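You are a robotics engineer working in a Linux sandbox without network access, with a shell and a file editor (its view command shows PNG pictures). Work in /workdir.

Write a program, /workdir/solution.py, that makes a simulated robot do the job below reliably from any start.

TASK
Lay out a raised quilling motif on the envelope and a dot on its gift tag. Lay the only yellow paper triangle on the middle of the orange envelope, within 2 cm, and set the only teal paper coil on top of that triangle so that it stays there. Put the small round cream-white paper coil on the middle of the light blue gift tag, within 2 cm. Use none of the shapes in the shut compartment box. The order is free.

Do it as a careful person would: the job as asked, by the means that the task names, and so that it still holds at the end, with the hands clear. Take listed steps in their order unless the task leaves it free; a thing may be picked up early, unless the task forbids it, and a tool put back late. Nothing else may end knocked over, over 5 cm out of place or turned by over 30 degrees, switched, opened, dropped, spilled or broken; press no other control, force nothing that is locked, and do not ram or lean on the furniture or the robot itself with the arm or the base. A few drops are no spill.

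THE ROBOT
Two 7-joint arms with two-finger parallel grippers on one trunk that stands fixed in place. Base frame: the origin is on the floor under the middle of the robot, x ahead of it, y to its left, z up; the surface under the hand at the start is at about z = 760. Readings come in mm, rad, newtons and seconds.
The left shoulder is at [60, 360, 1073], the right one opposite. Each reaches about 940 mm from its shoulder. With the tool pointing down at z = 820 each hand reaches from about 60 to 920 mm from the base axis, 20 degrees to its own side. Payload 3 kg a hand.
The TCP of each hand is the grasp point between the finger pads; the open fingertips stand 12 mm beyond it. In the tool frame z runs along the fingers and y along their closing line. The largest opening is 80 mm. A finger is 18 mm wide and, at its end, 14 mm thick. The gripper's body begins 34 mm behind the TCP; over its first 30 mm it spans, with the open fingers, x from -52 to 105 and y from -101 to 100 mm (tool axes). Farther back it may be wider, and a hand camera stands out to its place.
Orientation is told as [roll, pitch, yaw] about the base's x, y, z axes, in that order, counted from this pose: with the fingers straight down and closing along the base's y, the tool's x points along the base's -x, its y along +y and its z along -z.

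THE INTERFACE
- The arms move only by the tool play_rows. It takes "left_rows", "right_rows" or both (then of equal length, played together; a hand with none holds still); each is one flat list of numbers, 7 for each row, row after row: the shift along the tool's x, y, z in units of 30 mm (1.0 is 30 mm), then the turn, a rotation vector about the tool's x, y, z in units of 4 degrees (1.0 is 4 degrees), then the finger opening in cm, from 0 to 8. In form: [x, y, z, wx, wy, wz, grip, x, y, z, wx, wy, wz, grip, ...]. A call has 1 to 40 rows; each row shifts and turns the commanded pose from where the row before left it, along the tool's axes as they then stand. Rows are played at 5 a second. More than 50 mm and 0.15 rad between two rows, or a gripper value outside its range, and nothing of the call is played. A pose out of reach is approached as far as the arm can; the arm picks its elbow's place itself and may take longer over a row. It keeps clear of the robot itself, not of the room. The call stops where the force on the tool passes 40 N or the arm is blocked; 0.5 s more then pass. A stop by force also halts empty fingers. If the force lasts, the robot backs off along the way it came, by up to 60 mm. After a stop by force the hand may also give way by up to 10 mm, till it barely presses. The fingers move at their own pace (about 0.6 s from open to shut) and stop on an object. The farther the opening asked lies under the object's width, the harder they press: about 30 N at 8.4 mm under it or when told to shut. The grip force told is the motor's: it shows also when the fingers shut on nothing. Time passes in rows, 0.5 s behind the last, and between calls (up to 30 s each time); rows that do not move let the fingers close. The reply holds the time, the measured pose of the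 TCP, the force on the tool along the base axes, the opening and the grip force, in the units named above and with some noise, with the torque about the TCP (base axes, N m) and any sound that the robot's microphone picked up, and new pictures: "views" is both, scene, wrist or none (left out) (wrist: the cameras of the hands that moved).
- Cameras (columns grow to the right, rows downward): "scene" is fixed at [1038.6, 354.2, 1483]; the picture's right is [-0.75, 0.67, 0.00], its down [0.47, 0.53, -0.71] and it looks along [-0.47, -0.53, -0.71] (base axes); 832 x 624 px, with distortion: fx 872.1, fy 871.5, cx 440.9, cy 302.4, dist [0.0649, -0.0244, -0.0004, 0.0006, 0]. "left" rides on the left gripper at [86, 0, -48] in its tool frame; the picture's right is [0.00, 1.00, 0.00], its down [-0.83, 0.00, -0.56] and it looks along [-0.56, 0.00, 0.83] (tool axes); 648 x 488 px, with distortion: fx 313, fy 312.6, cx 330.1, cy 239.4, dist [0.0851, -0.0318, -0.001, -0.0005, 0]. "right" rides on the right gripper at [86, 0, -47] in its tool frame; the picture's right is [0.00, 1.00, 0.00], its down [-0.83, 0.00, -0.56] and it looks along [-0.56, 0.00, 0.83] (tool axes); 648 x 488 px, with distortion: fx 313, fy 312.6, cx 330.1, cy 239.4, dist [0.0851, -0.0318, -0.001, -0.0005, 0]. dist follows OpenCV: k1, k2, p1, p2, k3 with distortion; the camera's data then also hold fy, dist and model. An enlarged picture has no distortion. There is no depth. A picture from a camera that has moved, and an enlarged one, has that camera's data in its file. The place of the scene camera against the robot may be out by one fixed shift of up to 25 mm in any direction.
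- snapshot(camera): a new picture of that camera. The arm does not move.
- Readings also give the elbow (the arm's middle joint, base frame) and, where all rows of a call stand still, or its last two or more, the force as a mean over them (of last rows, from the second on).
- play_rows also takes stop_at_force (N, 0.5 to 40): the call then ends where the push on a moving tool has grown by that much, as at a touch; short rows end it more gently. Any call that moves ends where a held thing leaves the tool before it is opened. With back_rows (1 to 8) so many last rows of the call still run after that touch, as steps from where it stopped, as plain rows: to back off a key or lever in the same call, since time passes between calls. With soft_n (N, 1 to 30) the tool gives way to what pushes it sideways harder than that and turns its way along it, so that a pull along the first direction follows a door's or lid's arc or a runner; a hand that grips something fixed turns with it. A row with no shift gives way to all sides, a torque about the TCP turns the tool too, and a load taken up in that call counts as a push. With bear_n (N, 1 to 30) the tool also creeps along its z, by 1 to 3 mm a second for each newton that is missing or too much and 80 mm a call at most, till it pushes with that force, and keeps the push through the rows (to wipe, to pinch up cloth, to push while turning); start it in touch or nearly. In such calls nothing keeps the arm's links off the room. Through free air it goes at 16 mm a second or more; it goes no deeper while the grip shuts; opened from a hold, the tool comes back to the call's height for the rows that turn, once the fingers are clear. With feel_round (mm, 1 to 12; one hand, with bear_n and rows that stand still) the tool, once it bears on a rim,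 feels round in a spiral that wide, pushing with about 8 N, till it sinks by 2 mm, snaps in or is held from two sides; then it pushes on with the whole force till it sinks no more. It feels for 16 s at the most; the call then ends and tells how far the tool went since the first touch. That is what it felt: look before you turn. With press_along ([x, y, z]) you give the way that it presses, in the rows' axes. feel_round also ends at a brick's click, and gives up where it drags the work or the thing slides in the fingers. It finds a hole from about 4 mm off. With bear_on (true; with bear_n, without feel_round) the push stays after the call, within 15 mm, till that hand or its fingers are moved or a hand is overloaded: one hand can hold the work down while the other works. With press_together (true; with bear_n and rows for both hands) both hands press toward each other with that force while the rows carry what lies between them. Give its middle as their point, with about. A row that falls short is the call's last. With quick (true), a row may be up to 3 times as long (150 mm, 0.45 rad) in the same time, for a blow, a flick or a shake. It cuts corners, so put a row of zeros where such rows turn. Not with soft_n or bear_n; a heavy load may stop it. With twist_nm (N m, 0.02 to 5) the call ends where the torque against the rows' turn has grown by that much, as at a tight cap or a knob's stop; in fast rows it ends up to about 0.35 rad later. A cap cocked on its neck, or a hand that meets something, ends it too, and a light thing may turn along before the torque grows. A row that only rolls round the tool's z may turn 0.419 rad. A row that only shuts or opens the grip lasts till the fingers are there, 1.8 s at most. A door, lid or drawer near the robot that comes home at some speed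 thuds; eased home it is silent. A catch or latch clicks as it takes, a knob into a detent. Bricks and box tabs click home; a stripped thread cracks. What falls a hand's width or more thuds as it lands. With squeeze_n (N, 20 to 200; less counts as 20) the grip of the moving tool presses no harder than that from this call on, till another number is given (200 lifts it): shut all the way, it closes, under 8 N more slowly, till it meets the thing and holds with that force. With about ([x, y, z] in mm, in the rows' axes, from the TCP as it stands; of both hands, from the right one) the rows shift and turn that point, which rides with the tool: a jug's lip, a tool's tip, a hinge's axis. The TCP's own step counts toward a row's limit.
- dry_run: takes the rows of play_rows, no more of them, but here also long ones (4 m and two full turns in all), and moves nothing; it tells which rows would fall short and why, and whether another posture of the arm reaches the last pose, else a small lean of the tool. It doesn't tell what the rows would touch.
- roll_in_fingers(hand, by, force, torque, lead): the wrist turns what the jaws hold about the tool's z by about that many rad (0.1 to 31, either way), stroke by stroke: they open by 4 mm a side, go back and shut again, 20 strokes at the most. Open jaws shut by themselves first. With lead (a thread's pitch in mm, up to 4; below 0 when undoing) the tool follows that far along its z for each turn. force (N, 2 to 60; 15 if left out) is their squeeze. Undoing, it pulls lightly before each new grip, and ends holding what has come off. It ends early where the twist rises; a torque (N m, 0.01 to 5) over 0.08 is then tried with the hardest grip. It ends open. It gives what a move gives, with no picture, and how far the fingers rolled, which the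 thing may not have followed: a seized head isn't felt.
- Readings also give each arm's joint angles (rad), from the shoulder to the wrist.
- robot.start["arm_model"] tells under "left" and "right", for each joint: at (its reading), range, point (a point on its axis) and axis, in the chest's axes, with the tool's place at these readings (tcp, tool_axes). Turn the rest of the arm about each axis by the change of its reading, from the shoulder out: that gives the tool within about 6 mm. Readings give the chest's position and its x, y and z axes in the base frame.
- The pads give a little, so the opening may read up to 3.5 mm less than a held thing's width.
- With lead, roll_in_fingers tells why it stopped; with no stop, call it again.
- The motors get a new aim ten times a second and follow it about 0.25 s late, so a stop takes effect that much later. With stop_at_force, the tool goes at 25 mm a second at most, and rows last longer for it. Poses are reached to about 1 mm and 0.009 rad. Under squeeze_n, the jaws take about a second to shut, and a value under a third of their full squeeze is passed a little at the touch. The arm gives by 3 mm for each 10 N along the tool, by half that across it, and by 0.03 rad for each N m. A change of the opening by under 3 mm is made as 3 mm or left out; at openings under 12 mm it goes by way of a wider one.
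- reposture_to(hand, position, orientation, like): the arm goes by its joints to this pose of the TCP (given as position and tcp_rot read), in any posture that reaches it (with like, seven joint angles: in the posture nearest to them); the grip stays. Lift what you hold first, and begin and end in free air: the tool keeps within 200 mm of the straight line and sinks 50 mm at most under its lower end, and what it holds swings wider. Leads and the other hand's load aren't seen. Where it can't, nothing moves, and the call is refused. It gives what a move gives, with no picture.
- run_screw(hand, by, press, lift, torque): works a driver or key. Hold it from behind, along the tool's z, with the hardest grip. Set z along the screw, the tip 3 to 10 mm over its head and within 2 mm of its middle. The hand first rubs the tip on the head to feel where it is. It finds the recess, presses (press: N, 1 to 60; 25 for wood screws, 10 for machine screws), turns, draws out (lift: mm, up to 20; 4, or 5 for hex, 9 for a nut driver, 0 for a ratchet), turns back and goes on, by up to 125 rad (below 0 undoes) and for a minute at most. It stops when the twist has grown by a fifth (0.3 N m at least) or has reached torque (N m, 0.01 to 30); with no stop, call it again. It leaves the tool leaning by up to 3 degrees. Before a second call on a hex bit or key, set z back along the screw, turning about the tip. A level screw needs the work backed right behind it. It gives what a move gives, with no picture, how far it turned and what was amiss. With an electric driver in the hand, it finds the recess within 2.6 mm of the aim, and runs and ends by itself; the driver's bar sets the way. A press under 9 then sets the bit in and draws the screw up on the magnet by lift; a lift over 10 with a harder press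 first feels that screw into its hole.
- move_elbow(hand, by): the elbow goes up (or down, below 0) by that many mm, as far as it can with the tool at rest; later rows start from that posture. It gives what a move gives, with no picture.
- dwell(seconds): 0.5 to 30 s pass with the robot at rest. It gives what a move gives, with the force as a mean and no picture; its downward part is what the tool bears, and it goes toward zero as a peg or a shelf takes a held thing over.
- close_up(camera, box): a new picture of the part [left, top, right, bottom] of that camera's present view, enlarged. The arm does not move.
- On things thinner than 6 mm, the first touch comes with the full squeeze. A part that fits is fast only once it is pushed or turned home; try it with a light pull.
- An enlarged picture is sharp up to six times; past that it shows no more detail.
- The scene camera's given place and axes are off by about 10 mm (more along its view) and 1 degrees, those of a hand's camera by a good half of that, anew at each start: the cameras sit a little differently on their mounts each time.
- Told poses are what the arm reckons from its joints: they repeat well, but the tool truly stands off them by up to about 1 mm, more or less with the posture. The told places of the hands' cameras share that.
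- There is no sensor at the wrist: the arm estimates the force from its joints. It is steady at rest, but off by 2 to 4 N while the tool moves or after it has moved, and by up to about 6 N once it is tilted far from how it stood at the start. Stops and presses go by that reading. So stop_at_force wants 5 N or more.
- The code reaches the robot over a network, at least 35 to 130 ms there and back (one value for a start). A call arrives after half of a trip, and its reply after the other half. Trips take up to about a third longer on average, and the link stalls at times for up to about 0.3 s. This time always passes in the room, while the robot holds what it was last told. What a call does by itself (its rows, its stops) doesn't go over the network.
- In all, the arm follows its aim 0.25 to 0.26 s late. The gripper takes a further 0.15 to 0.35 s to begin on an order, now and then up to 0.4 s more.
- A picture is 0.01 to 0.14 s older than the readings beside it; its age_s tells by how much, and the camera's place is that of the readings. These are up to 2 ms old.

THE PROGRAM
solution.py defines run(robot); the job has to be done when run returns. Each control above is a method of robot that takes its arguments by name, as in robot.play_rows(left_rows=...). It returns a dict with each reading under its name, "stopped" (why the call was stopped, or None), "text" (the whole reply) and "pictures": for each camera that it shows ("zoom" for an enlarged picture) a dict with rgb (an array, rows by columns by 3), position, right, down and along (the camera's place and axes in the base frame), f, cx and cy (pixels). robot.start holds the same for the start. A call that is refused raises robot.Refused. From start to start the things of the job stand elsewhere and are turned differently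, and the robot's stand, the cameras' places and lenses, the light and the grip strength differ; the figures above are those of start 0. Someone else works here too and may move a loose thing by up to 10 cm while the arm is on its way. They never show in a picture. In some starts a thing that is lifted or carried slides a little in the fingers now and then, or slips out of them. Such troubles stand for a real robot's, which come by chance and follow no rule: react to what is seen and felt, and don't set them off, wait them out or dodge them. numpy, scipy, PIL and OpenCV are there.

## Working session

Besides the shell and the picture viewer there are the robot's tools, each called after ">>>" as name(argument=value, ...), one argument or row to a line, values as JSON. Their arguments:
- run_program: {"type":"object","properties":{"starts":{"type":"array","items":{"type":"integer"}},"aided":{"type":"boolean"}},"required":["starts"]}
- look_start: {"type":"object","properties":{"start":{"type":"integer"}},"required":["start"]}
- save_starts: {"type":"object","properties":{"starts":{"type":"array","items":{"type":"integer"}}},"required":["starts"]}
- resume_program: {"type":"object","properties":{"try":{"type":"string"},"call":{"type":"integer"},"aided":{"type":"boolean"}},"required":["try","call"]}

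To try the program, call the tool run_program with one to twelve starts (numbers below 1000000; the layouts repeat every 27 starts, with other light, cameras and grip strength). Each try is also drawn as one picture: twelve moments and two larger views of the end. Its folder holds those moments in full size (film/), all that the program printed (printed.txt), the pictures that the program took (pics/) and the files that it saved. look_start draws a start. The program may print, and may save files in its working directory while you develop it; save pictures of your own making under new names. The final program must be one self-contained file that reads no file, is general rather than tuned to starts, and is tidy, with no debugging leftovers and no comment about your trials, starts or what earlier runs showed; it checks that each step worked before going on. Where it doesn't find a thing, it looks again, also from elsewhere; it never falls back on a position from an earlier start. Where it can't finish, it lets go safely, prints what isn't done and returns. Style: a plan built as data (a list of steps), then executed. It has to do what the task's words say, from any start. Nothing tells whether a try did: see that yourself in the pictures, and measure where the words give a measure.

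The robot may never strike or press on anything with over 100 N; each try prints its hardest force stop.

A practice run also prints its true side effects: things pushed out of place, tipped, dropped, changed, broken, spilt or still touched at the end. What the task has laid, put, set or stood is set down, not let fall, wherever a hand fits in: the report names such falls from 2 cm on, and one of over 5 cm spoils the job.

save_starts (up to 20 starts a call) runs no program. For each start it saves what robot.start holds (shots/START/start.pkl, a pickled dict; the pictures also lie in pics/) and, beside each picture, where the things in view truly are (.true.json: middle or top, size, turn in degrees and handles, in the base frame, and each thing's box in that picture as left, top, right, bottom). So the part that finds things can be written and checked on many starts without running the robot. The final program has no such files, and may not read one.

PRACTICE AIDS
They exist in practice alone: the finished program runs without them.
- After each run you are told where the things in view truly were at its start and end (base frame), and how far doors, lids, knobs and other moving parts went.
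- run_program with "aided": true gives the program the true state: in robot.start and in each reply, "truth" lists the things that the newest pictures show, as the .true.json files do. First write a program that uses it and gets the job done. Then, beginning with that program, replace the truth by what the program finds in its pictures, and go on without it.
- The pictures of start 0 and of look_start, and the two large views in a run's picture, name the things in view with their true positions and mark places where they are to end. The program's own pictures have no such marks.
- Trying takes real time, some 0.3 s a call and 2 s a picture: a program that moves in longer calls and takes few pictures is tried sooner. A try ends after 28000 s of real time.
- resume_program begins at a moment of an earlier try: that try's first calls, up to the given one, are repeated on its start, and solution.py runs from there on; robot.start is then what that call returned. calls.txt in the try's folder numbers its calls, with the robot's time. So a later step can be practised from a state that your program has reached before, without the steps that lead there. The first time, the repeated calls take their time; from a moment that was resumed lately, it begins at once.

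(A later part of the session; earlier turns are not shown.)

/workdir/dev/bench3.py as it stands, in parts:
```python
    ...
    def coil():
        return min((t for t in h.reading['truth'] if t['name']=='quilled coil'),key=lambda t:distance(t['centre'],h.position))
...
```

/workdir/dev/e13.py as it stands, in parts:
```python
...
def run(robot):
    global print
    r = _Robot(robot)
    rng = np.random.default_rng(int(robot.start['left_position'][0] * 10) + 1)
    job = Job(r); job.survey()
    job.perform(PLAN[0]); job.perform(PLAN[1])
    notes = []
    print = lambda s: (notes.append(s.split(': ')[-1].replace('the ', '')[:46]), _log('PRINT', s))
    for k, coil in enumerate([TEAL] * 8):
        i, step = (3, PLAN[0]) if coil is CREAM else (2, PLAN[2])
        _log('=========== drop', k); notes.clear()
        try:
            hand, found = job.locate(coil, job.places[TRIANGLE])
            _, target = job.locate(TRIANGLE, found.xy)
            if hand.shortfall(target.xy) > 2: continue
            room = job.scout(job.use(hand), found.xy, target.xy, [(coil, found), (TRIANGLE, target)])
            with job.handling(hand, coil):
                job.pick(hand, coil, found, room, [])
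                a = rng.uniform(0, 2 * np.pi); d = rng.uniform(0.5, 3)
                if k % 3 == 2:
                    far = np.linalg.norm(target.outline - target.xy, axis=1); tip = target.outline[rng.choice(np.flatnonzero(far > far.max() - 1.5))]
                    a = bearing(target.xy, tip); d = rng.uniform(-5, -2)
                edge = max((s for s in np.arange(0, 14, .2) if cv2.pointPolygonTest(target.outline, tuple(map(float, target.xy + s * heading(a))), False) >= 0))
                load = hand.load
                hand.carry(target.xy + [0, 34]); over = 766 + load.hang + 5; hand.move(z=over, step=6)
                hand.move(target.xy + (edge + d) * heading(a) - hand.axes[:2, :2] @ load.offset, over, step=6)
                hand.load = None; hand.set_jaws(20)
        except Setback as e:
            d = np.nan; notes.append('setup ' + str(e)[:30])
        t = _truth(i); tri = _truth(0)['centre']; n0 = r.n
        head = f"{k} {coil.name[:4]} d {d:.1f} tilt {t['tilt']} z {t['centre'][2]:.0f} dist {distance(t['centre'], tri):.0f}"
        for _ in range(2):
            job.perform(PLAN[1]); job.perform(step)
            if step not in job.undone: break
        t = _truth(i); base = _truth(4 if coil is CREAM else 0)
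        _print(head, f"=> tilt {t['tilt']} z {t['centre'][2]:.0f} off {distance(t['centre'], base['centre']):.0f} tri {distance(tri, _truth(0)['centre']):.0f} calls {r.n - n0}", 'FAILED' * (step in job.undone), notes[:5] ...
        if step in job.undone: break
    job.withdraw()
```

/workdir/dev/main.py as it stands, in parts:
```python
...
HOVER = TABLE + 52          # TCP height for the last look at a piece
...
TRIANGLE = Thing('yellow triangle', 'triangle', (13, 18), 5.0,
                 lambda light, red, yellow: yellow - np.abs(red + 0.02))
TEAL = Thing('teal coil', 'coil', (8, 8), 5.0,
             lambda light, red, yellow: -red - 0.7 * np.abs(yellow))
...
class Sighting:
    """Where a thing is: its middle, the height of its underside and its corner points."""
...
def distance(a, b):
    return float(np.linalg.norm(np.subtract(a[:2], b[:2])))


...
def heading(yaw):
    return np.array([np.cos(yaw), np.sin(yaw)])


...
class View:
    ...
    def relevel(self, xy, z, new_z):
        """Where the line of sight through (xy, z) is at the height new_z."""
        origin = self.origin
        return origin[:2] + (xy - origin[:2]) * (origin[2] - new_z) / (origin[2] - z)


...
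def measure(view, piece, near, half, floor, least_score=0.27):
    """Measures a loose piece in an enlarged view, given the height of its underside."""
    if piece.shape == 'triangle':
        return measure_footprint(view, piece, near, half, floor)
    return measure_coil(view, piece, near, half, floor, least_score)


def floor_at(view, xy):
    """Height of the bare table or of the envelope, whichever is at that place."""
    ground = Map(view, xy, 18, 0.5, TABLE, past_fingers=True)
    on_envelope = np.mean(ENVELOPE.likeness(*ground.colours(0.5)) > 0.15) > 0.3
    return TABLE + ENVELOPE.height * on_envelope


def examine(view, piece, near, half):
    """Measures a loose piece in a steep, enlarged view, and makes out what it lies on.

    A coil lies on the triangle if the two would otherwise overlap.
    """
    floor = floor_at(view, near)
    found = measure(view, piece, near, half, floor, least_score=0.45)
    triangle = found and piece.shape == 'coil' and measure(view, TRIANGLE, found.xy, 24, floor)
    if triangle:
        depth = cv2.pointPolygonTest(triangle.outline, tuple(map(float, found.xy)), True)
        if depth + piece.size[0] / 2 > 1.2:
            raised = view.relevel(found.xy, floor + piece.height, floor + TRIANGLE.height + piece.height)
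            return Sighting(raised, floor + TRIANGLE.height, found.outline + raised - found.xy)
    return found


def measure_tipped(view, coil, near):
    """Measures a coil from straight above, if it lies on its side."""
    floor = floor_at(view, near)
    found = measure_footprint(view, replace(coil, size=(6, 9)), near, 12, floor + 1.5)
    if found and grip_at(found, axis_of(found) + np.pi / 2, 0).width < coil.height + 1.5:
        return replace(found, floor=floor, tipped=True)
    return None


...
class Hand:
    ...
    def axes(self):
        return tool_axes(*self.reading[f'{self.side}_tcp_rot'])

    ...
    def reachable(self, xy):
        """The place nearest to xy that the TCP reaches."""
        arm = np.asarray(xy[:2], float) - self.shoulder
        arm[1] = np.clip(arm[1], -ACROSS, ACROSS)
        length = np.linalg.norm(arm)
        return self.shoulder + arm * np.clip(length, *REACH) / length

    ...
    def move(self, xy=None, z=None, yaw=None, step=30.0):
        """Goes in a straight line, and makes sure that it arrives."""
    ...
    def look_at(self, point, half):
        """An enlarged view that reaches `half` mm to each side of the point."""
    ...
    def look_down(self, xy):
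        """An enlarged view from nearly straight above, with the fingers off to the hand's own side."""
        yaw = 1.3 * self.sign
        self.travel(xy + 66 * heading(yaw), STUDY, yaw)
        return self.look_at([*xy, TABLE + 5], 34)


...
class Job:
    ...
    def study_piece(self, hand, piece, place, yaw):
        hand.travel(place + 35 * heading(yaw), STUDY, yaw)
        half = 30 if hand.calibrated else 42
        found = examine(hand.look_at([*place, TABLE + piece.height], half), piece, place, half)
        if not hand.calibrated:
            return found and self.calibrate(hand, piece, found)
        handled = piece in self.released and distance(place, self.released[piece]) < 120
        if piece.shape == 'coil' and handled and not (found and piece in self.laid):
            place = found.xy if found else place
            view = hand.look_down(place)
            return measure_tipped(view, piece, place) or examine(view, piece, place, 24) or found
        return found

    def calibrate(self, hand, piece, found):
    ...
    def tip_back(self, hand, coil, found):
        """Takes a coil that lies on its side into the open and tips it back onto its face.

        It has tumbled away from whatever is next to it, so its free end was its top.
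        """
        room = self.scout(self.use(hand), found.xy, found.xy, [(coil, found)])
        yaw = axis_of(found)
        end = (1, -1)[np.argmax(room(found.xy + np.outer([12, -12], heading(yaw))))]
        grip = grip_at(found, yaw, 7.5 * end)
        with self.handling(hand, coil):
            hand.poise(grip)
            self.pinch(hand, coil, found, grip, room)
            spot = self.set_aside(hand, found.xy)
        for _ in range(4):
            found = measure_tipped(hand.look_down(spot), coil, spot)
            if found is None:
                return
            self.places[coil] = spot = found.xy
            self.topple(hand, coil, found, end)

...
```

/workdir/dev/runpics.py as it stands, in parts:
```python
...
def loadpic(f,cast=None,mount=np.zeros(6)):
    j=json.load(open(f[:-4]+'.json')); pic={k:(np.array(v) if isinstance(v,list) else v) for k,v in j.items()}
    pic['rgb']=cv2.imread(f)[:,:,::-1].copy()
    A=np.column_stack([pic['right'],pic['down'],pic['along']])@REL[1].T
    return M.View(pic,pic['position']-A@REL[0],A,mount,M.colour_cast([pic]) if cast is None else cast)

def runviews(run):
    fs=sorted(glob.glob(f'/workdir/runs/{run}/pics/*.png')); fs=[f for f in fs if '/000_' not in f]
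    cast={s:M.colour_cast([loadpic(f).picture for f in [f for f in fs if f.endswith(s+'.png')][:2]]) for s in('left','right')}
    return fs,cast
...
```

>>> run_program(
  starts=[0,17],
  aided=true,
)

```text
start 0: the program ran to its end; ended at 913 s after 547 calls; force stops 0; side effects: none; picture: runs/052_start0/film.png
truly, at the start (base frame, mm): quilled triangle middle [614.0, 137.0, 762.0], turned -5.0 degrees; gift envelope middle [750.0, 0.0, 760.0], turned -91.0 degrees; quilled coil middle [641.0, 157.0, 762.0], turned -110.0 degrees; quilled coil middle [570.0, -100.0, 762.0], turned -90.0 degrees; gift tag middle [803.0, -181.0, 760.0], turned 131.0 degrees; tweezer leg middle [714.0, 394.0, 765.0], turned to -0.0 degrees (shut 0.0, open 6.0); quilled triangle middle [721.0, 143.0, 762.0], turned -90.0 degrees; craft tweezers middle [720.0, 394.0, 765.0], turned -78.0 degrees; craft glue bottle middle [678.0, -65.0, 772.0], turned -20.0 degrees; craft glue tip cap middle [720.0, -300.0, 767.0], turned -90.0 degrees; quilled triangle middle [823.0, 367.0, 766.0], turned -90.0 degrees; orange envelope end middle [751.0, 74.0, 760.0], turned to 0.1 degrees (shut 0.0, open 70.0); quilled triangle middle [825.0, 394.0, 766.0], turned -90.0 degrees; quilled triangle middle [848.0, 365.0, 766.0], turned -90.0 degrees; craft glue nozzle middle [693.0, -22.0, 772.0], turned -20.0 degrees; quilled triangle middle [825.0, 431.0, 766.0], turned -90.0 degrees
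truly, at the end (base frame, mm): quilled triangle middle [753.0, -1.0, 764.0], turned -22.0 degrees; gift envelope middle [751.0, 0.0, 760.0], turned -91.0 degrees; quilled coil middle [757.0, -2.0, 769.0], turned -152.0 degrees; quilled coil middle [803.0, -182.0, 763.0], turned -90.0 degrees; gift tag middle [803.0, -181.0, 760.0], turned 131.0 degrees; green envelope end middle [696.0, -579.0, 760.0], turned to 0.1 degrees (shut 0.0, open 70.0); craft glue tip cap middle [720.0, -300.0, 767.0], turned -90.0 degrees; gift envelope middle [770.0, -575.0, 760.0], turned 3.0 degrees; gift tag middle [790.0, -400.0, 760.0], turned -82.0 degrees
truly, parts that move: tweezer leg turns from 0 (shut) to 6 (open) degrees: -0 at the start, -0 to -0 on the way, -0 at the end; orange envelope end turns from 0 (shut) to 70 (open) degrees: 0.1 at the start, -0.6 to 0.1 on the way, -0.6 at the end; green envelope end turns from 0 (shut) to 70 (open) degrees: 0.1 at the start, 0.1 to 0.1 on the way, 0.1 at the end; orange envelope end turns from 0 (shut) to 70 (open) degrees: -0.6 at the start, -0.6 to -0.6 on the way, -0.6 at the end; orange envelope end turns from 0 (shut) to 70 (open) degrees: 0.1 at the start, 0 to 0.2 on the way, 0.1 at the end; orange envelope flap turns from 0 (shut) to 178 (open) degrees: -0 at the start, -0 to -0 on the way, -0 at the end; orange envelope end turns from 0 (shut) to 70 (open) degrees: -1.1 at the start, -1.1 to 0 on the way, -0.7 at the end
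0 teal d 2.1 tilt 90 z 765 dist 11 => tilt 0 z 769 off 3 tri 1 calls 79  ['teal coil lies 39 mm from middle of yellow tri']
1 teal d 2.7 tilt 90 z 765 dist 16 => tilt 0 z 769 off 2 tri 0 calls 82  ['teal coil lies 64 mm from middle of yellow tri']
2 teal d -4.0 tilt 0 z 769 dist 4 => tilt 0 z 769 off 4 tri 0 calls 226 FAILED ['teal coil is no longer where it was.', 'teal coil is no longer where it was.', 'teal coil is no longer where it was.', 'teal coil is no longer where it was.', 'teal coil is no longer where it was.']

start 17: the program ran to its end; ended at 1389 s after 805 calls; force stops 0; side effects: teal coil tipped; picture: runs/052_start17/film.png
truly, at the start (base frame, mm): quilled triangle middle [427.0, 109.0, 762.0], turned -28.0 degrees; gift envelope middle [700.0, 50.0, 760.0], turned -91.0 degrees; quilled coil middle [565.0, 74.0, 762.0], turned -15.0 degrees; quilled coil middle [494.0, -72.0, 762.0], turned 142.0 degrees; gift tag middle [649.0, -168.0, 760.0], turned -130.0 degrees; craft glue tip cap middle [670.0, -250.0, 767.0], turned -90.0 degrees; quilled triangle middle [671.0, 193.0, 762.0], turned -90.0 degrees; gift tag middle [740.0, -350.0, 760.0], turned -82.0 degrees; craft glue nozzle middle [643.0, 28.0, 772.0], turned -20.0 degrees; orange envelope end middle [701.0, 124.0, 760.0], turned to 0.1 degrees (shut 0.0, open 70.0); craft glue bottle middle [628.0, -15.0, 772.0], turned -20.0 degrees; orange envelope flap middle [699.0, -34.0, 760.0], turned to -0.0 degrees (shut 0.0, open 178.0); orange envelope end middle [699.0, -24.0, 761.0], turned to -0.6 degrees (shut 0.0, open 70.0); quilled triangle middle [753.0, 66.0, 762.0], turned -90.0 degrees; quilled triangle middle [774.0, 95.0, 762.0], turned -90.0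 degrees; quilled triangle middle [794.0, 78.0, 762.0], turned -90.0 degrees
truly, at the end (base frame, mm): quilled triangle middle [704.0, 48.0, 764.0], turned -26.0 degrees; gift envelope middle [702.0, 49.0, 760.0], turned -91.0 degrees; quilled coil middle [701.0, 49.0, 769.0], turned 119.0 degrees; quilled coil middle [650.0, -169.0, 763.0], turned 137.0 degrees; gift tag middle [649.0, -168.0, 760.0], turned -130.0 degrees; green envelope end middle [646.0, -529.0, 760.0], turned to 0.1 degrees (shut 0.0, open 70.0); gift envelope middle [720.0, -525.0, 760.0], turned 3.0 degrees; craft glue tip cap middle [670.0, -250.0, 767.0], turned -90.0 degrees; gift tag middle [740.0, -350.0, 760.0], turned -82.0 degrees; quilled triangle middle [671.0, 193.0, 762.0], turned -90.0 degrees; green envelope end middle [794.0, -521.0, 761.0], turned to -0.6 degrees (shut 0.0, open 70.0)
truly, parts that move: orange envelope end turns from 0 (shut) to 70 (open) degrees: 0.1 at the start, 0 to 0.1 on the way, 0.1 at the end; orange envelope flap turns from 0 (shut) to 178 (open) degrees: -0 at the start, -0 to -0 on the way, -0 at the end; orange envelope end turns from 0 (shut) to 70 (open) degrees: -0.6 at the start, -0.6 to -0.6 on the way, -0.6 at the end; green envelope end turns from 0 (shut) to 70 (open) degrees: 0.1 at the start, 0.1 to 0.1 on the way, 0.1 at the end; green envelope end turns from 0 (shut) to 70 (open) degrees: 0.1 at the start, 0.1 to 0.1 on the way, 0.1 at the end; orange envelope end turns from 0 (shut) to 70 (open) degrees: 0.1 at the start, -0.6 to 0.1 on the way, -0.6 at the end; green envelope end turns from 0 (shut) to 70 (open) degrees: -0.6 at the start, -0.6 to -0.6 on the way, -0.6 at the end; tweezer leg turns from 0 (shut) to 6 (open)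 degrees: -0 at the start, -0 to -0 on the way, -0 at the end
0 teal d nan tilt 0 z 762 dist 109 => tilt 0 z 769 off 1 tri 0 calls 38  ['setup the teal coil slipped out of t']
1 teal d 1.0 tilt 90 z 765 dist 13 => tilt 0 z 769 off 2 tri 1 calls 147  ['a finger came down on something by teal coil.', 'a finger came down on something by teal coil.', 'a finger came down on something by teal coil.', 'a finger came down on something by teal coil.', 'a finger came down on something by teal coil.']
2 teal d -2.6 tilt 0 z 769 dist 8 => tilt 0 z 769 off 2 tri 0 calls 37  []
3 teal d nan tilt 180 z 764 dist 18 => tilt 180 z 769 off 2 tri 0 calls 40  ['setup the teal coil slipped out of t']
4 teal d 2.5 tilt 90 z 765 dist 15 => tilt 180 z 769 off 3 tri 1 calls 75  ['teal coil lies 44 mm from middle of yellow tri']
5 teal d -3.6 tilt 180 z 769 dist 4 => tilt 180 z 769 off 3 tri 0 calls 37  []
6 teal d 2.2 tilt 90 z 765 dist 18 => tilt 180 z 769 off 1 tri 0 calls 102  ['teal coil lies 56 mm from middle of yellow tri']
7 teal d 2.2 tilt 90 z 765 dist 15 => tilt 180 z 769 off 3 tri 1 calls 81  ['teal coil lies 46 mm from middle of yellow tri']
```

```bash
cd /workdir && sed -n '/drop 2/,$p' runs/052_start0/log.txt | sed -n '/fault \[ teal/,$p' | grep -v "^    #" | cut -c1-150 | head -18; echo; sed -n '/drop 1/,/drop 2/p' runs/052_start17/log.txt | sed -n '/fault \[ teal/,$p' | cut -c1-150 | sed -n 5,42p; echo;  sed -n '/drop 3/,/drop 4/p' runs/052_start17/log.txt | sed -n '/^route/,/fault/p' | cut -c1-170 | head -16
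```

```text
fault [ teal coil] => it has not been set down there
measure [view teal coil [758.2  -1.8] 30 761.00] => S([760.6  -1.1],761.0)
measure [view yellow triangle [760.6  -1.1] 24 761.00] => S([750.4   0.4],761.0)
examine [view teal coil [758.2  -1.8] 30] => S([760.6  -1.1],761.0)
measure_tipped [view teal coil [760.6  -1.1]] => None
measure [view teal coil [760.6  -1.1] 24 761.00] => S([757.5  -2.3],761.0)
measure [view yellow triangle [757.5  -2.3] 24 761.00] => None
examine [view teal coil [760.6  -1.1] 24] => S([757.5  -2.3],761.0)
locate [ teal coil [750.3   0.6]] => [right S([757.5  -2.3],761.0)]
measure [view yellow triangle [750.3   0.6] 30 761.00] => S([750.3   0.5],761.0)
examine [view yellow triangle [750.3   0.6] 30] => S([750.3   0.5],761.0)
locate [ yellow triangle [757.5  -2.3]] => [right S([750.3   0.5],761.0)]
choose_grip [view teal coil S([757.5  -2.3],761.0) []] => [-0.25 0]
measure [view teal coil [757.5  -2.3] 24 761.00] => S([762.2  -2.5],761.0)
pick [ right teal coil S([757.5  -2.3],761.0)  []] RAISED Setback('the teal coil is no longer where it was')
carry_out [ teal coil []] RAISED Setback('the teal coil is no longer where it was')
PRINT Setback: the teal coil is no longer where it was.
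fault [ teal coil] => it has not been set down there

examine [view teal coil [696.6  57.3] 30] => None
    #174 left [714.1 120.4 834.5] yaw 1.30 w 20.1 0.0 F [-0.7  0.  -1.3]  t 285.4
    #175 close_up left
measure_tipped [view teal coil [696.6  57.3]] => S([693.3  59.7],761.0)
locate [ teal coil [699.3  49.3]] => [left S([693.3  59.7],761.0)]
    #176 left [ 680.    86.6 1000.2] yaw -1.09 w 20.1 0.2 F [ 0.5 -1.2 -1.4]  t 291.3
    #177 snapshot left
    #178 left [ 680.    86.6 1000.1] yaw -1.09 w 20.1 0.0 F [ 0.4 -1.2 -1.5]  t 292.9
    #179 left [698.3  53.9 812.2] yaw -0.87 w 20.1 0.0 F [ 0.5  1.2 -1.2]  t 295.3
    #180 left [698.6  53.4 781.4] yaw -0.87 w 20.1 0.0 F [-0.4  0.  -0.5]  t 297.5
    #181 left [699.1  53.9 778. ] yaw -0.87 w 20.1 0.2 F [-0.7  0.3 -0.7] stopped in row 16 (left hand): F changed by as much as  t 301.3
    #182 left [698.7  54.3 778. ] yaw -0.87 w 20.2 0.2 F [-0.9  0.1 -0.8] stopped in row 7 (left hand): F changed by as much as w t 303.2
tip_back [ left teal coil S([693.3  59.7],761.0)] RAISED Setback('a finger came down on something by the teal coil')
carry_out [ teal coil []] RAISED Setback('a finger came down on something by the teal coil')
PRINT Setback: a finger came down on something by the teal coil.
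fault [ teal coil] => it has not been set down there
    #183 left [698.4  53.7 806.5] yaw -0.87 w 20.1 0.1 F [-0.5  0.6 -0.1]  t 305.1
    #184 left [732.9  53.8 834.2] yaw 0.00 w 20.1 0.0 F [-0.5 -1.5 -1.2]  t 307.9
    #185 close_up left
measure [view teal coil [698.7  54.3] 30 761.00] => None
examine [view teal coil [698.7  54.3] 30] => None
    #186 left [716.4 117.9 835. ] yaw 1.30 w 20.1 0.1 F [-0.3  0.8 -0.6]  t 311.9
    #187 close_up left
measure_tipped [view teal coil [698.7  54.3]] => S([693.5  59.7],761.0)
locate [ teal coil [699.3  49.3]] => [left S([693.5  59.7],761.0)]
    #188 left [ 679.5   86.3 1000.2] yaw -1.10 w 20.1 0.0 F [-0.6 -0.9  0.3]  t 317.9
    #189 snapshot left
    #190 left [ 679.5   86.3 1000.1] yaw -1.10 w 20.1 0.0 F [-0.6 -0.9  0.3]  t 319.5
    #191 left [698.6  54.3 811.5] yaw -0.89 w 20.1 0.1 F [-0.1 -0.3 -1.2]  t 321.9
    #192 left [698.6  54.  781.1] yaw -0.89 w 20.1 0.0 F [-2.1 -0.7  0.4]  t 324.1
    #193 left [698.7  53.8 778. ] yaw -0.89 w 20.1 0.1 F [-2.2 -1.4  0. ] stopped in row 13 (left hand): F changed by as much as  t 327.4
    #194 left [698.7  53.8 778. ] yaw -0.89 w 20.1 0.1 F [-2.5 -1.2  0.6] stopped in row 7 (left hand): F changed by as much as w t 329.4
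tip_back [ left teal coil S([693.5  59.7],761.0)] RAISED Setback('a finger came down on something by the teal coil')
carry_out [ teal coil []] RAISED Setback('a finger came down on something by the teal coil')
PRINT Setback: a finger came down on something by the teal coil.
fault [ teal coil] => it has not been set down there
    #195 left [698.8  53.9 806.8] yaw -0.89 w 20.1 0.0 F [ 0.3 -0.7 -1.9]  t 331.2
    #196 left [733.   53.8 834.5] yaw -0.00 w 20.1 0.1 F [-1.1  0.  -0.3]  t 334.0

route [700.   48.4] [([700.0, 66.0], True), ([700.0, 83.0], True)]
    #385 left [700.1  48.3 782.9] yaw 0.09 w 7.2 25.7 F [ 0.1 -0.9  0.8]  t 667.3
      * teal [700.0, 48.0, 769.0] -> [700.0, 48.0, 772.0] yaw -8.0 tilt 0
    #386 left [700.2  65.9 782.8] yaw -0.01 w 10.2 0.1 F [-1.8 -1.6 -0.6] stopped in row 4 (left hand): the held thing left the tool; the commanded p t 668.4
      * teal [700.0, 48.0, 772.0] -> [718.0, 57.0, 764.0] yaw -104.0 tilt 180
    #387 left [700.3  66.  783.1] yaw -0.01 w 4.0 0.1 F [-1.8 -1.7 -0.5]  t 669.8
    #388 left [700.3  66.  783.1] yaw -0.01 w 19.9 0.0 F [-1.8 -1.7 -0.6]  t 671.6
    #389 left [700.3  65.7 806.9] yaw -0.01 w 19.9 0.1 F [-1.3 -1.6 -1.8]  t 673.2
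    #390 left [734.9  49.2 834.7] yaw 0.00 w 19.9 0.0 F [-0.2 -0.9 -0.6]  t 674.6
    #391 close_up left
measure [view yellow triangle [700.3  48.8] 30 761.00] => S([700.1  48.9],761.0)
examine [view yellow triangle [700.3  48.8] 30] => S([700.1  48.9],761.0)
locate [ yellow triangle [700.2  49. ]] => [left S([700.1  48.9],761.0)]
    #392 left [670.1  48.8 930.5] yaw 0.00 w 19.9 0.1 F [-0.5  0.2 -1.6]  t 676.6
    #393 snapshot left
locate [ orange envelope [700.1  48.9]] => [left S([700.1  48.8],760.0)]
```

```bash
cd /workdir && cat > /tmp/t4.py <<'E'
import sys; sys.path.insert(0,'/workdir/dev')
from runpics import *
import re
run=sys.argv[1]
fs,cast=runviews(run)
fs=sorted(fs,key=lambda f:int(f.split('/')[-1].split('_')[0]))
out=[]
for f in fs:
    if 'zoom' not in f: continue
    v=loadpic(f,cast['left']); yaw=np.arctan2(-v.axes[1,0],-v.axes[0,0])
    if abs(abs(yaw)-1.3)<.03 and abs(v.tcp[2]-835)<2: out.append(f.split('/')[-1].split('_')[0])
print(' '.join(out))
E
cd dev; python3 /tmp/t4.py 052_start0; python3 /tmp/t4.py 052_start17
```

```text
160 181 190 199 265 286 295 304 312 378 391 405 419 432 446 459 473 496 509 523 536 549 563 576 590
145 209 223 236 249 263 276 289 311 319 328 390 447 509 530 539 547 608 667 687 696 704 713 727 792 812 820 829 837
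```

```bash
cd /workdir && cat > dev/sheet2.py <<'E'
import sys,glob
from PIL import Image, ImageDraw
items=[a.split(':') for a in sys.argv[1:]]
o=Image.new('RGB',(4*380,((len(items)+3)//4)*286))
for i,(d,n) in enumerate(items):
    f=glob.glob(f'/workdir/runs/{d}/pics/{int(n):03d}_*.png')[0]
    m=Image.open(f).convert('RGB').resize((380,286)); ImageDraw.Draw(m).text((4,4),d+' '+f.split('/')[-1],fill='red'); o.paste(m,((i%4)*380,(i//4)*286))
o.save('/tmp/a.png')
E
python3 dev/sheet2.py 052_start0:376 052_start0:378 052_start17:390 052_start17:608 052_start0:160 052_start0:181 052_start0:190 052_start17:209
```

```text
(no output)
```

View /tmp/a.png

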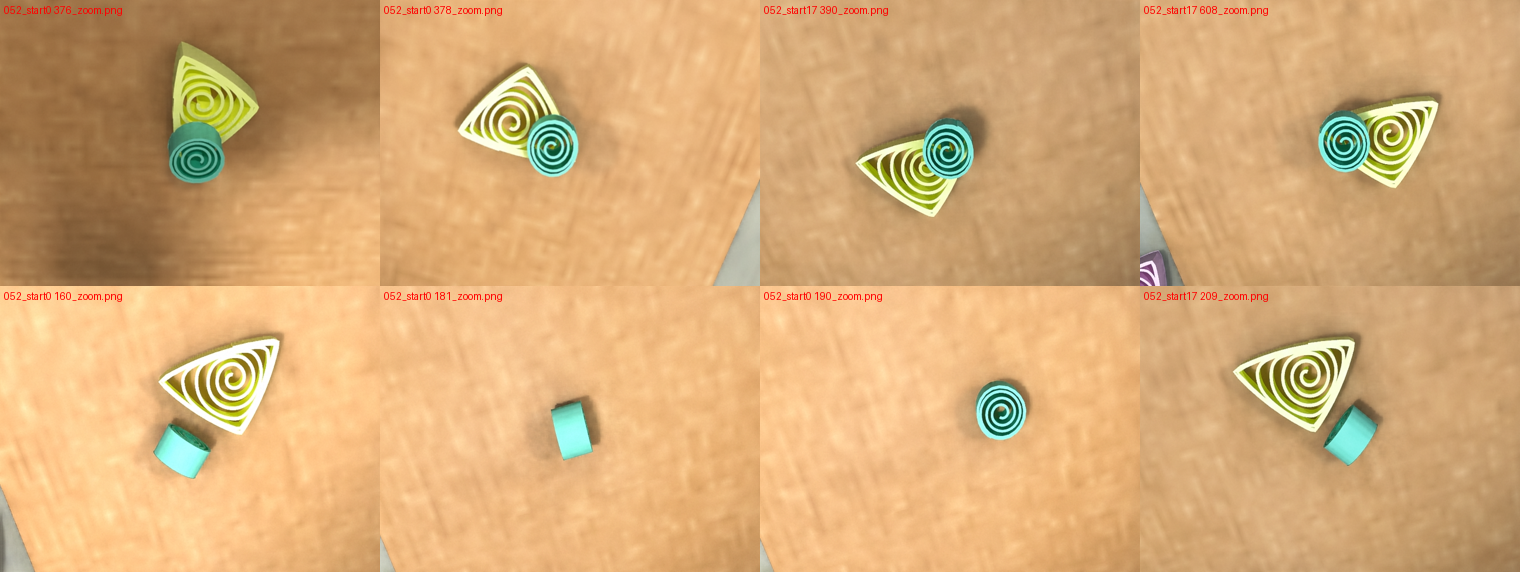

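```bash
cd /workdir && python3 - <<'E'
s=open('dev/main.py').read()
def rep(a,b):
    global s
    assert s.count(a)==1,(s.count(a),a)
    s=s.replace(a,b)
a=s.index("def examine(view"); b=s.index("def measure_tipped(")
s=s[:a]+'''def examine(view, piece, near, half):
    """Measures a loose piece in a steep, enlarged view, and makes out what it lies on."""
    floor = floor_at(view, near)
    found = measure(view, piece, near, half, floor, least_score=0.45)
    triangle = found and piece.shape == 'coil' and measure(view, TRIANGLE, found.xy, 24, floor)
    if triangle:
        raised = view.relevel(found.xy, floor + piece.height, floor + TRIANGLE.height + piece.height)
        if cv2.pointPolygonTest(triangle.outline, tuple(map(float, raised)), True) > -0.3:
            return Sighting(raised, floor + TRIANGLE.height, found.outline + raised - found.xy)
    return found


'''+s[b:]
rep('''            place = found.xy if found else place
            view = hand.look_down(place)
            return measure_tipped(view, piece, place) or examine(view, piece, place, 24) or found
        return found
''','''            return self.study_fallen(hand, piece, found.xy if found else place) or found
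        return found

    def study_fallen(self, hand, coil, place):
        """A fallen coil may lie on its side, or on a corner of the triangle; two more views tell."""
        view = hand.look_down(place)
        found = measure_tipped(view, coil, place) or examine(view, coil, place, 24)
        if found is None or found.tipped:
            return found
        floor = floor_at(view, found.xy)
        hand.move(hand.reachable(found.xy), HOVER)
        view = hand.look_at([*found.xy, floor + coil.height], 24)
        aslant = [measure(view, coil, found.xy, 10, floor + lift) for lift in (0, TRIANGLE.height)]
        return min(filter(None, aslant), key=lambda seen: distance(seen.xy, found.xy), default=found)
''')
rep('''        It has tumbled away from whatever is next to it, so its free end was its top.
''','''        One that has tumbled off the triangle has its top at the end that points away from there.
''')
rep("        end = (1, -1)[np.argmax(room(found.xy + np.outer([12, -12], heading(yaw))))]\n",
    "        end = 1 if (found.xy - self.places.get(TRIANGLE, hand.shoulder)) @ heading(yaw) > 0 else -1\n")
open('dev/main.py','w').write(s)
s=open('dev/e13.py').read()
s=s.replace("if k % 3 == 2:","if k % 2 == 1:").replace("[TEAL] * 8","[TEAL] * 9").replace("10) + 1)","10) + 2)").replace("notes[:5]","[n for n in notes if ' lies ' not in n or 'side' in n][:5]")
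open('dev/e13.py','w').write(s)
E
cat dev/main.py dev/shim.py dev/e13.py > solution.py
```

```text
(no output)
```

>>> run_program(
  starts=[0,309,8,22],
  aided=true,
)

```text
start 0: the program ran to its end; ended at 1528 s after 914 calls; force stops 0; side effects: none; picture: runs/053_start0/film.png
truly, at the start (base frame, mm): quilled triangle middle [614.0, 137.0, 762.0], turned -5.0 degrees; gift envelope middle [750.0, 0.0, 760.0], turned -91.0 degrees; quilled coil middle [641.0, 157.0, 762.0], turned -110.0 degrees; quilled coil middle [570.0, -100.0, 762.0], turned -90.0 degrees; gift tag middle [803.0, -181.0, 760.0], turned 131.0 degrees; tweezer leg middle [714.0, 394.0, 765.0], turned to -0.0 degrees (shut 0.0, open 6.0); quilled triangle middle [721.0, 143.0, 762.0], turned -90.0 degrees; craft tweezers middle [720.0, 394.0, 765.0], turned -78.0 degrees; craft glue bottle middle [678.0, -65.0, 772.0], turned -20.0 degrees; craft glue tip cap middle [720.0, -300.0, 767.0], turned -90.0 degrees; quilled triangle middle [823.0, 367.0, 766.0], turned -90.0 degrees; orange envelope end middle [751.0, 74.0, 760.0], turned to 0.1 degrees (shut 0.0, open 70.0); quilled triangle middle [825.0, 394.0, 766.0], turned -90.0 degrees; quilled triangle middle [848.0, 365.0, 766.0], turned -90.0 degrees; craft glue nozzle middle [693.0, -22.0, 772.0], turned -20.0 degrees; quilled triangle middle [825.0, 431.0, 766.0], turned -90.0 degrees
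truly, at the end (base frame, mm): quilled triangle middle [755.0, -1.0, 764.0], turned -21.0 degrees; gift envelope middle [751.0, 0.0, 760.0], turned -91.0 degrees; quilled coil middle [753.0, 0.0, 769.0], turned 45.0 degrees; quilled coil middle [802.0, -180.0, 763.0], turned -90.0 degrees; gift tag middle [803.0, -181.0, 760.0], turned 131.0 degrees; green envelope end middle [696.0, -579.0, 760.0], turned to 0.1 degrees (shut 0.0, open 70.0); craft glue tip cap middle [720.0, -300.0, 767.0], turned -90.0 degrees; gift envelope middle [770.0, -575.0, 760.0], turned 3.0 degrees; gift tag middle [790.0, -400.0, 760.0], turned -82.0 degrees
truly, parts that move: tweezer leg turns from 0 (shut) to 6 (open) degrees: -0 at the start, -0 to -0 on the way, -0 at the end; orange envelope end turns from 0 (shut) to 70 (open) degrees: 0.1 at the start, -0.6 to 0.1 on the way, -0.6 at the end; green envelope end turns from 0 (shut) to 70 (open) degrees: 0.1 at the start, 0.1 to 0.1 on the way, 0.1 at the end; orange envelope end turns from 0 (shut) to 70 (open) degrees: -0.6 at the start, -1.1 to -0.5 on the way, -0.7 at the end; orange envelope end turns from 0 (shut) to 70 (open) degrees: 0.1 at the start, 0 to 0.1 on the way, 0.1 at the end; orange envelope flap turns from 0 (shut) to 178 (open) degrees: -0 at the start, -0 to -0 on the way, -0 at the end; orange envelope end turns from 0 (shut) to 70 (open) degrees: 0.1 at the start, 0 to 0.1 on the way, 0 at the end; orange envelope end turns from 0 (shut) to 70 (open) degrees: -1.1 at the start, -1.1 to -0.6 on the way, -0.7 at the end
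0 teal d 2.9 tilt 90 z 765 dist 13 => tilt 0 z 769 off 1 tri 0 calls 91  []
1 teal d -3.6 tilt 0 z 769 dist 4 => tilt 0 z 769 off 3 tri 1 calls 86  []
2 teal d 1.4 tilt 90 z 765 dist 10 => tilt 0 z 769 off 3 tri 0 calls 81  []
3 teal d -4.0 tilt 0 z 769 dist 6 => tilt 0 z 769 off 2 tri 0 calls 39  []
4 teal d 2.3 tilt 90 z 765 dist 15 => tilt 0 z 769 off 2 tri 0 calls 75  []
5 teal d -2.0 tilt 0 z 769 dist 9 => tilt 0 z 769 off 2 tri 1 calls 44  []
6 teal d 2.3 tilt 90 z 765 dist 12 => tilt 0 z 769 off 2 tri 1 calls 92  []
7 teal d -2.3 tilt 0 z 769 dist 9 => tilt 0 z 769 off 2 tri 0 calls 45  []
8 teal d 1.7 tilt 90 z 765 dist 12 => tilt 0 z 769 off 2 tri 1 calls 86  []

start 309: the program ran to its end; ended at 1403 s after 851 calls; force stops 0; side effects: none; picture: runs/053_start309/film.png
truly, at the start (base frame, mm): quilled triangle middle [501.0, 205.0, 762.0], turned 119.0 degrees; gift envelope middle [650.0, 50.0, 760.0], turned -91.0 degrees; quilled coil middle [497.0, 288.0, 762.0], turned -30.0 degrees; quilled coil middle [428.0, -88.0, 762.0], turned 129.0 degrees; gift tag middle [605.0, -180.0, 760.0], turned 94.0 degrees; craft glue tip cap middle [620.0, -250.0, 767.0], turned -90.0 degrees; orange envelope flap middle [649.0, -34.0, 760.0], turned to -0.0 degrees (shut 0.0, open 178.0); craft glue bottle middle [578.0, -15.0, 772.0], turned -20.0 degrees; orange envelope end middle [649.0, -24.0, 761.0], turned to -0.6 degrees (shut 0.0, open 70.0); quilled triangle middle [621.0, 193.0, 762.0], turned -90.0 degrees; gift tag middle [690.0, -350.0, 760.0], turned -82.0 degrees; craft glue nozzle middle [593.0, 28.0, 772.0], turned -20.0 degrees; quilled triangle middle [750.0, 0.0, 763.0], turned -90.0 degrees; orange envelope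 end middle [651.0, 124.0, 760.0], turned to 0.1 degrees (shut 0.0, open 70.0); quilled triangle middle [743.0, 26.0, 762.0], turned -90.0 degrees; quilled triangle middle [703.0, 66.0, 762.0], turned -90.0 degrees
truly, at the end (base frame, mm): quilled triangle middle [651.0, 46.0, 764.0], turned 157.0 degrees; gift envelope middle [651.0, 49.0, 760.0], turned -91.0 degrees; quilled coil middle [652.0, 46.0, 769.0], turned 167.0 degrees; quilled coil middle [604.0, -181.0, 763.0], turned 130.0 degrees; gift tag middle [605.0, -180.0, 760.0], turned 95.0 degrees; green envelope end middle [596.0, -529.0, 760.0], turned to 0.1 degrees (shut 0.0, open 70.0); gift envelope middle [670.0, -525.0, 760.0], turned 3.0 degrees; craft glue tip cap middle [620.0, -250.0, 767.0], turned -90.0 degrees; gift tag middle [690.0, -350.0, 760.0], turned -82.0 degrees; green envelope end middle [744.0, -521.0, 761.0], turned to -0.6 degrees (shut 0.0, open 70.0); quilled triangle middle [621.0, 193.0, 762.0], turned -90.0 degrees
truly, parts that move: orange envelope flap turns from 0 (shut) to 178 (open) degrees: -0 at the start, -0 to -0 on the way, -0 at the end; orange envelope end turns from 0 (shut) to 70 (open) degrees: -0.6 at the start, -1.1 to -0.5 on the way, -0.6 at the end; orange envelope end turns from 0 (shut) to 70 (open) degrees: 0.1 at the start, 0 to 0.1 on the way, 0.1 at the end; green envelope end turns from 0 (shut) to 70 (open) degrees: 0.1 at the start, 0.1 to 0.1 on the way, 0.1 at the end; orange envelope end turns from 0 (shut) to 70 (open) degrees: 0.1 at the start, -0.6 to 0.1 on the way, 0.1 at the end; tweezer leg turns from 0 (shut) to 6 (open) degrees: -0 at the start, -0 to -0 on the way, -0 at the end; green envelope end turns from 0 (shut) to 70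 (open) degrees: 0.1 at the start, 0.1 to 0.1 on the way, 0.1 at the end; green envelope end turns from 0 (shut) to 70 (open) degrees: -0.6 at the start, -0.6 to -0.6 on the way, -0.6 at the end
Setback: the yellow triangle slipped out of the fingers.
Setback: the yellow triangle slipped out of the fingers.
Setback: the yellow triangle is no longer where it was.
0 teal d nan tilt 0 z 762 dist 279 => tilt 0 z 769 off 1 tri 0 calls 40  ['setup the teal coil slipped out of t']
1 teal d -3.0 tilt 0 z 769 dist 5 => tilt 0 z 769 off 2 tri 0 calls 42  []
2 teal d 2.1 tilt 90 z 765 dist 15 => tilt 0 z 769 off 1 tri 1 calls 83  []
3 teal d -4.1 tilt 0 z 769 dist 7 => tilt 0 z 769 off 1 tri 0 calls 65  ['teal coil slipped out of fingers.']
4 teal d 2.4 tilt 90 z 765 dist 15 => tilt 0 z 769 off 2 tri 1 calls 94  []
5 teal d -3.0 tilt 0 z 769 dist 6 => tilt 0 z 769 off 1 tri 0 calls 39  []
6 teal d 1.9 tilt 90 z 765 dist 15 => tilt 0 z 769 off 1 tri 1 calls 86  []
7 teal d -4.1 tilt 0 z 769 dist 7 => tilt 0 z 769 off 1 tri 0 calls 39  []
8 teal d nan tilt 0 z 764 dist 31 => tilt 0 z 769 off 1 tri 1 calls 40  ['setup the teal coil slipped out of t']

start 8: the program ran to its end; ended at 1799 s after 1015 calls; force stops 0; side effects: none; picture: runs/053_start8/film.png
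truly, at the start (base frame, mm): quilled triangle middle [591.0, 129.0, 762.0], turned -43.0 degrees; gift envelope middle [700.0, 0.0, 760.0], turned -91.0 degrees; quilled coil middle [561.0, 276.0, 762.0], turned 33.0 degrees; quilled coil middle [394.0, -180.0, 762.0], turned -64.0 degrees; gift tag middle [800.0, -210.0, 760.0], turned -153.0 degrees; craft glue bottle middle [628.0, -65.0, 772.0], turned -20.0 degrees; craft glue tip cap middle [670.0, -300.0, 767.0], turned -90.0 degrees; craft glue nozzle middle [643.0, -22.0, 772.0], turned -20.0 degrees; orange envelope flap middle [699.0, -84.0, 760.0], turned to -0.0 degrees (shut 0.0, open 178.0); orange envelope end middle [699.0, -74.0, 761.0], turned to -0.6 degrees (shut 0.0, open 70.0); quilled triangle middle [671.0, 143.0, 762.0], turned -90.0 degrees; gift tag middle [740.0, -400.0, 760.0], turned -82.0 degrees; quilled triangle middle [800.0, -50.0, 763.0], turned -90.0 degrees; quilled triangle middle [753.0, 16.0, 762.0], turned -90.0 degrees; orange envelope end middle [701.0, 74.0, 760.0], turned to 0.1 degrees (shut 0.0, open 70.0); quilled triangle middle [793.0, -24.0, 762.0], turned -90.0 degrees
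truly, at the end (base frame, mm): quilled triangle middle [705.0, 0.0, 764.0], turned -22.0 degrees; gift envelope middle [702.0, 0.0, 760.0], turned -91.0 degrees; quilled coil middle [703.0, -1.0, 769.0], turned -171.0 degrees; quilled coil middle [799.0, -210.0, 763.0], turned -46.0 degrees; gift tag middle [800.0, -210.0, 760.0], turned -153.0 degrees; tweezer leg middle [664.0, 394.0, 765.0], turned to -0.0 degrees (shut 0.0, open 6.0); craft tweezers middle [670.0, 394.0, 765.0], turned -78.0 degrees; green envelope end middle [646.0, -579.0, 760.0], turned to 0.1 degrees (shut 0.0, open 70.0); craft glue tip cap middle [670.0, -300.0, 767.0], turned -90.0 degrees; felt pen middle [676.0, 613.0, 765.0], turned -16.0 degrees; gift tag middle [740.0, -400.0, 760.0], turned -82.0 degrees; gift envelope middle [720.0, -575.0, 760.0], turned 3.0 degrees; pen cap middle [728.0, 598.0, 765.0], turned -16.0 degrees; quilled triangle middle [777.0, 458.0, 766.0], turned -90.0 degrees; quilled triangle middle [775.0, 394.0, 766.0], turned -90.0 degrees; quilled triangle middle [774.0, 521.0, 766.0], turned -90.0 degrees
truly, parts that move: orange envelope flap turns from 0 (shut) to 178 (open) degrees: -0 at the start, -0 to -0 on the way, -0 at the end; orange envelope end turns from 0 (shut) to 70 (open) degrees: -0.6 at the start, -1.1 to -0.5 on the way, -0.6 at the end; orange envelope end turns from 0 (shut) to 70 (open) degrees: 0.1 at the start, 0 to 0.1 on the way, 0.1 at the end; orange envelope end turns from 0 (shut) to 70 (open) degrees: 0.1 at the start, -0.6 to 0.1 on the way, 0.1 at the end; tweezer leg turns from 0 (shut) to 6 (open) degrees: -0 at the start, -0 to -0 on the way, -0 at the end; green envelope end turns from 0 (shut) to 70 (open) degrees: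 -0.6 at the start, -0.6 to 0.1 on the way, 0.1 at the end; compartment box lid turns from 0 (shut) to 115 (open) degrees: -0 at the start, -0 to -0 on the way, -0 at the end; orange envelope end turns from 0 (shut) to 70 (open) degrees: -1 at the start, -1.1 to -0.6 on the way, -0.7 at the end
0 teal d 1.6 tilt 90 z 765 dist 13 => tilt 0 z 769 off 3 tri 1 calls 153  ['teal coil slipped out of fingers.']
1 teal d -3.7 tilt 0 z 769 dist 4 => tilt 0 z 769 off 2 tri 0 calls 49  []
2 teal d 2.1 tilt 90 z 765 dist 16 => tilt 0 z 769 off 2 tri 0 calls 87  []
3 teal d -3.3 tilt 0 z 769 dist 8 => tilt 0 z 769 off 3 tri 0 calls 46  []
4 teal d 2.5 tilt 90 z 765 dist 17 => tilt 0 z 769 off 2 tri 1 calls 84  []
5 teal d -4.3 tilt 0 z 769 dist 4 => tilt 0 z 769 off 3 tri 0 calls 51  []
6 teal d 1.9 tilt 90 z 765 dist 9 => tilt 0 z 769 off 2 tri 0 calls 80  []
7 teal d -4.0 tilt 0 z 769 dist 6 => tilt 0 z 769 off 2 tri 1 calls 67  ['teal coil slipped out of fingers.']
8 teal d 1.9 tilt 90 z 765 dist 14 => tilt 0 z 769 off 2 tri 0 calls 108  ['teal coil slipped out of fingers.']

start 22: the program ran to its end; ended at 1533 s after 952 calls; force stops 0; side effects: teal coil tipped; picture: runs/053_start22/film.png
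truly, at the start (base frame, mm): quilled triangle middle [563.0, 112.0, 762.0], turned -130.0 degrees; gift envelope middle [750.0, 50.0, 760.0], turned -91.0 degrees; quilled coil middle [603.0, 209.0, 762.0], turned 122.0 degrees; quilled coil middle [456.0, -141.0, 762.0], turned -10.0 degrees; gift tag middle [673.0, -161.0, 760.0], turned 173.0 degrees; craft glue tip cap middle [720.0, -250.0, 767.0], turned -90.0 degrees; quilled triangle middle [721.0, 193.0, 762.0], turned -90.0 degrees; gift tag middle [790.0, -350.0, 760.0], turned -82.0 degrees; craft glue nozzle middle [693.0, 28.0, 772.0], turned -20.0 degrees; craft glue bottle middle [678.0, -15.0, 772.0], turned -20.0 degrees; orange envelope end middle [751.0, 124.0, 760.0], turned to 0.1 degrees (shut 0.0, open 70.0); orange envelope flap middle [749.0, -34.0, 760.0], turned to -0.0 degrees (shut 0.0, open 178.0); orange envelope end middle [749.0, -24.0, 761.0], turned to -0.6 degrees (shut 0.0, open 70.0); tweezer leg middle [714.0, 444.0, 765.0], turned to -0.0 degrees (shut 0.0, open 6.0); quilled triangle middle [803.0, 66.0, 762.0], turned -90.0 degrees; green envelope end middle [696.0, -529.0, 760.0], turned to 0.1 degrees (shut 0.0, open 70.0)
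truly, at the end (base frame, mm): quilled triangle middle [752.0, 48.0, 764.0], turned 159.0 degrees; gift envelope middle [753.0, 49.0, 760.0], turned -91.0 degrees; quilled coil middle [753.0, 47.0, 769.0], turned -155.0 degrees; quilled coil middle [671.0, -162.0, 763.0], turned -8.0 degrees; gift tag middle [673.0, -161.0, 760.0], turned 173.0 degrees; green envelope end middle [696.0, -529.0, 760.0], turned to 0.1 degrees (shut 0.0, open 70.0); gift envelope middle [770.0, -525.0, 760.0], turned 3.0 degrees; craft glue tip cap middle [720.0, -250.0, 767.0], turned -90.0 degrees; gift tag middle [790.0, -350.0, 760.0], turned -82.0 degrees; quilled triangle middle [721.0, 193.0, 762.0], turned -90.0 degrees
truly, parts that move: orange envelope end turns from 0 (shut) to 70 (open) degrees: 0.1 at the start, 0 to 0.1 on the way, 0.1 at the end; orange envelope flap turns from 0 (shut) to 178 (open) degrees: -0 at the start, -0 to -0 on the way, -0 at the end; orange envelope end turns from 0 (shut) to 70 (open) degrees: -0.6 at the start, -1.1 to -0.6 on the way, -0.7 at the end; tweezer leg turns from 0 (shut) to 6 (open) degrees: -0 at the start, -0 to -0 on the way, -0 at the end; green envelope end turns from 0 (shut) to 70 (open) degrees: 0.1 at the start, 0.1 to 0.1 on the way, 0.1 at the end; orange envelope end turns from 0 (shut) to 70 (open) degrees: -0.6 at the start, -0.6 to -0.6 on the way, -0.6 at the end; orange envelope end turns from 0 (shut) to 70 (open) degrees: -1.1 at the start, -1.1 to -0.5 on the way, -0.6 at the end; orange envelope end turns from 0 (shut) to 70 (open) degrees: 0.1 at the start, 0 to 0.1 on the way, 0.1 at the end
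Setback: the yellow triangle slipped out of the fingers.
0 teal d 1.0 tilt 90 z 765 dist 11 => tilt 0 z 769 off 1 tri 1 calls 100  ['teal coil slipped out of fingers.']
1 teal d -3.7 tilt 0 z 769 dist 8 => tilt 0 z 769 off 1 tri 1 calls 39  []
2 teal d 0.5 tilt 90 z 765 dist 13 => tilt 0 z 769 off 1 tri 0 calls 83  []
3 teal d -3.7 tilt 0 z 769 dist 5 => tilt 0 z 769 off 2 tri 0 calls 39  []
4 teal d 1.8 tilt 90 z 765 dist 11 => tilt 0 z 769 off 2 tri 1 calls 76  []
5 teal d -2.9 tilt 0 z 769 dist 8 => tilt 0 z 769 off 2 tri 0 calls 39  []
6 teal d 0.9 tilt 90 z 765 dist 14 => tilt 180 z 769 off 1 tri 1 calls 138  ['teal coil lies on its side.', 'teal coil slipped out of fingers.']
7 teal d -3.2 tilt 180 z 769 dist 7 => tilt 180 z 769 off 1 tri 0 calls 39  []
8 teal d 2.0 tilt 90 z 765 dist 13 => tilt 180 z 769 off 1 tri 1 calls 85  []
```

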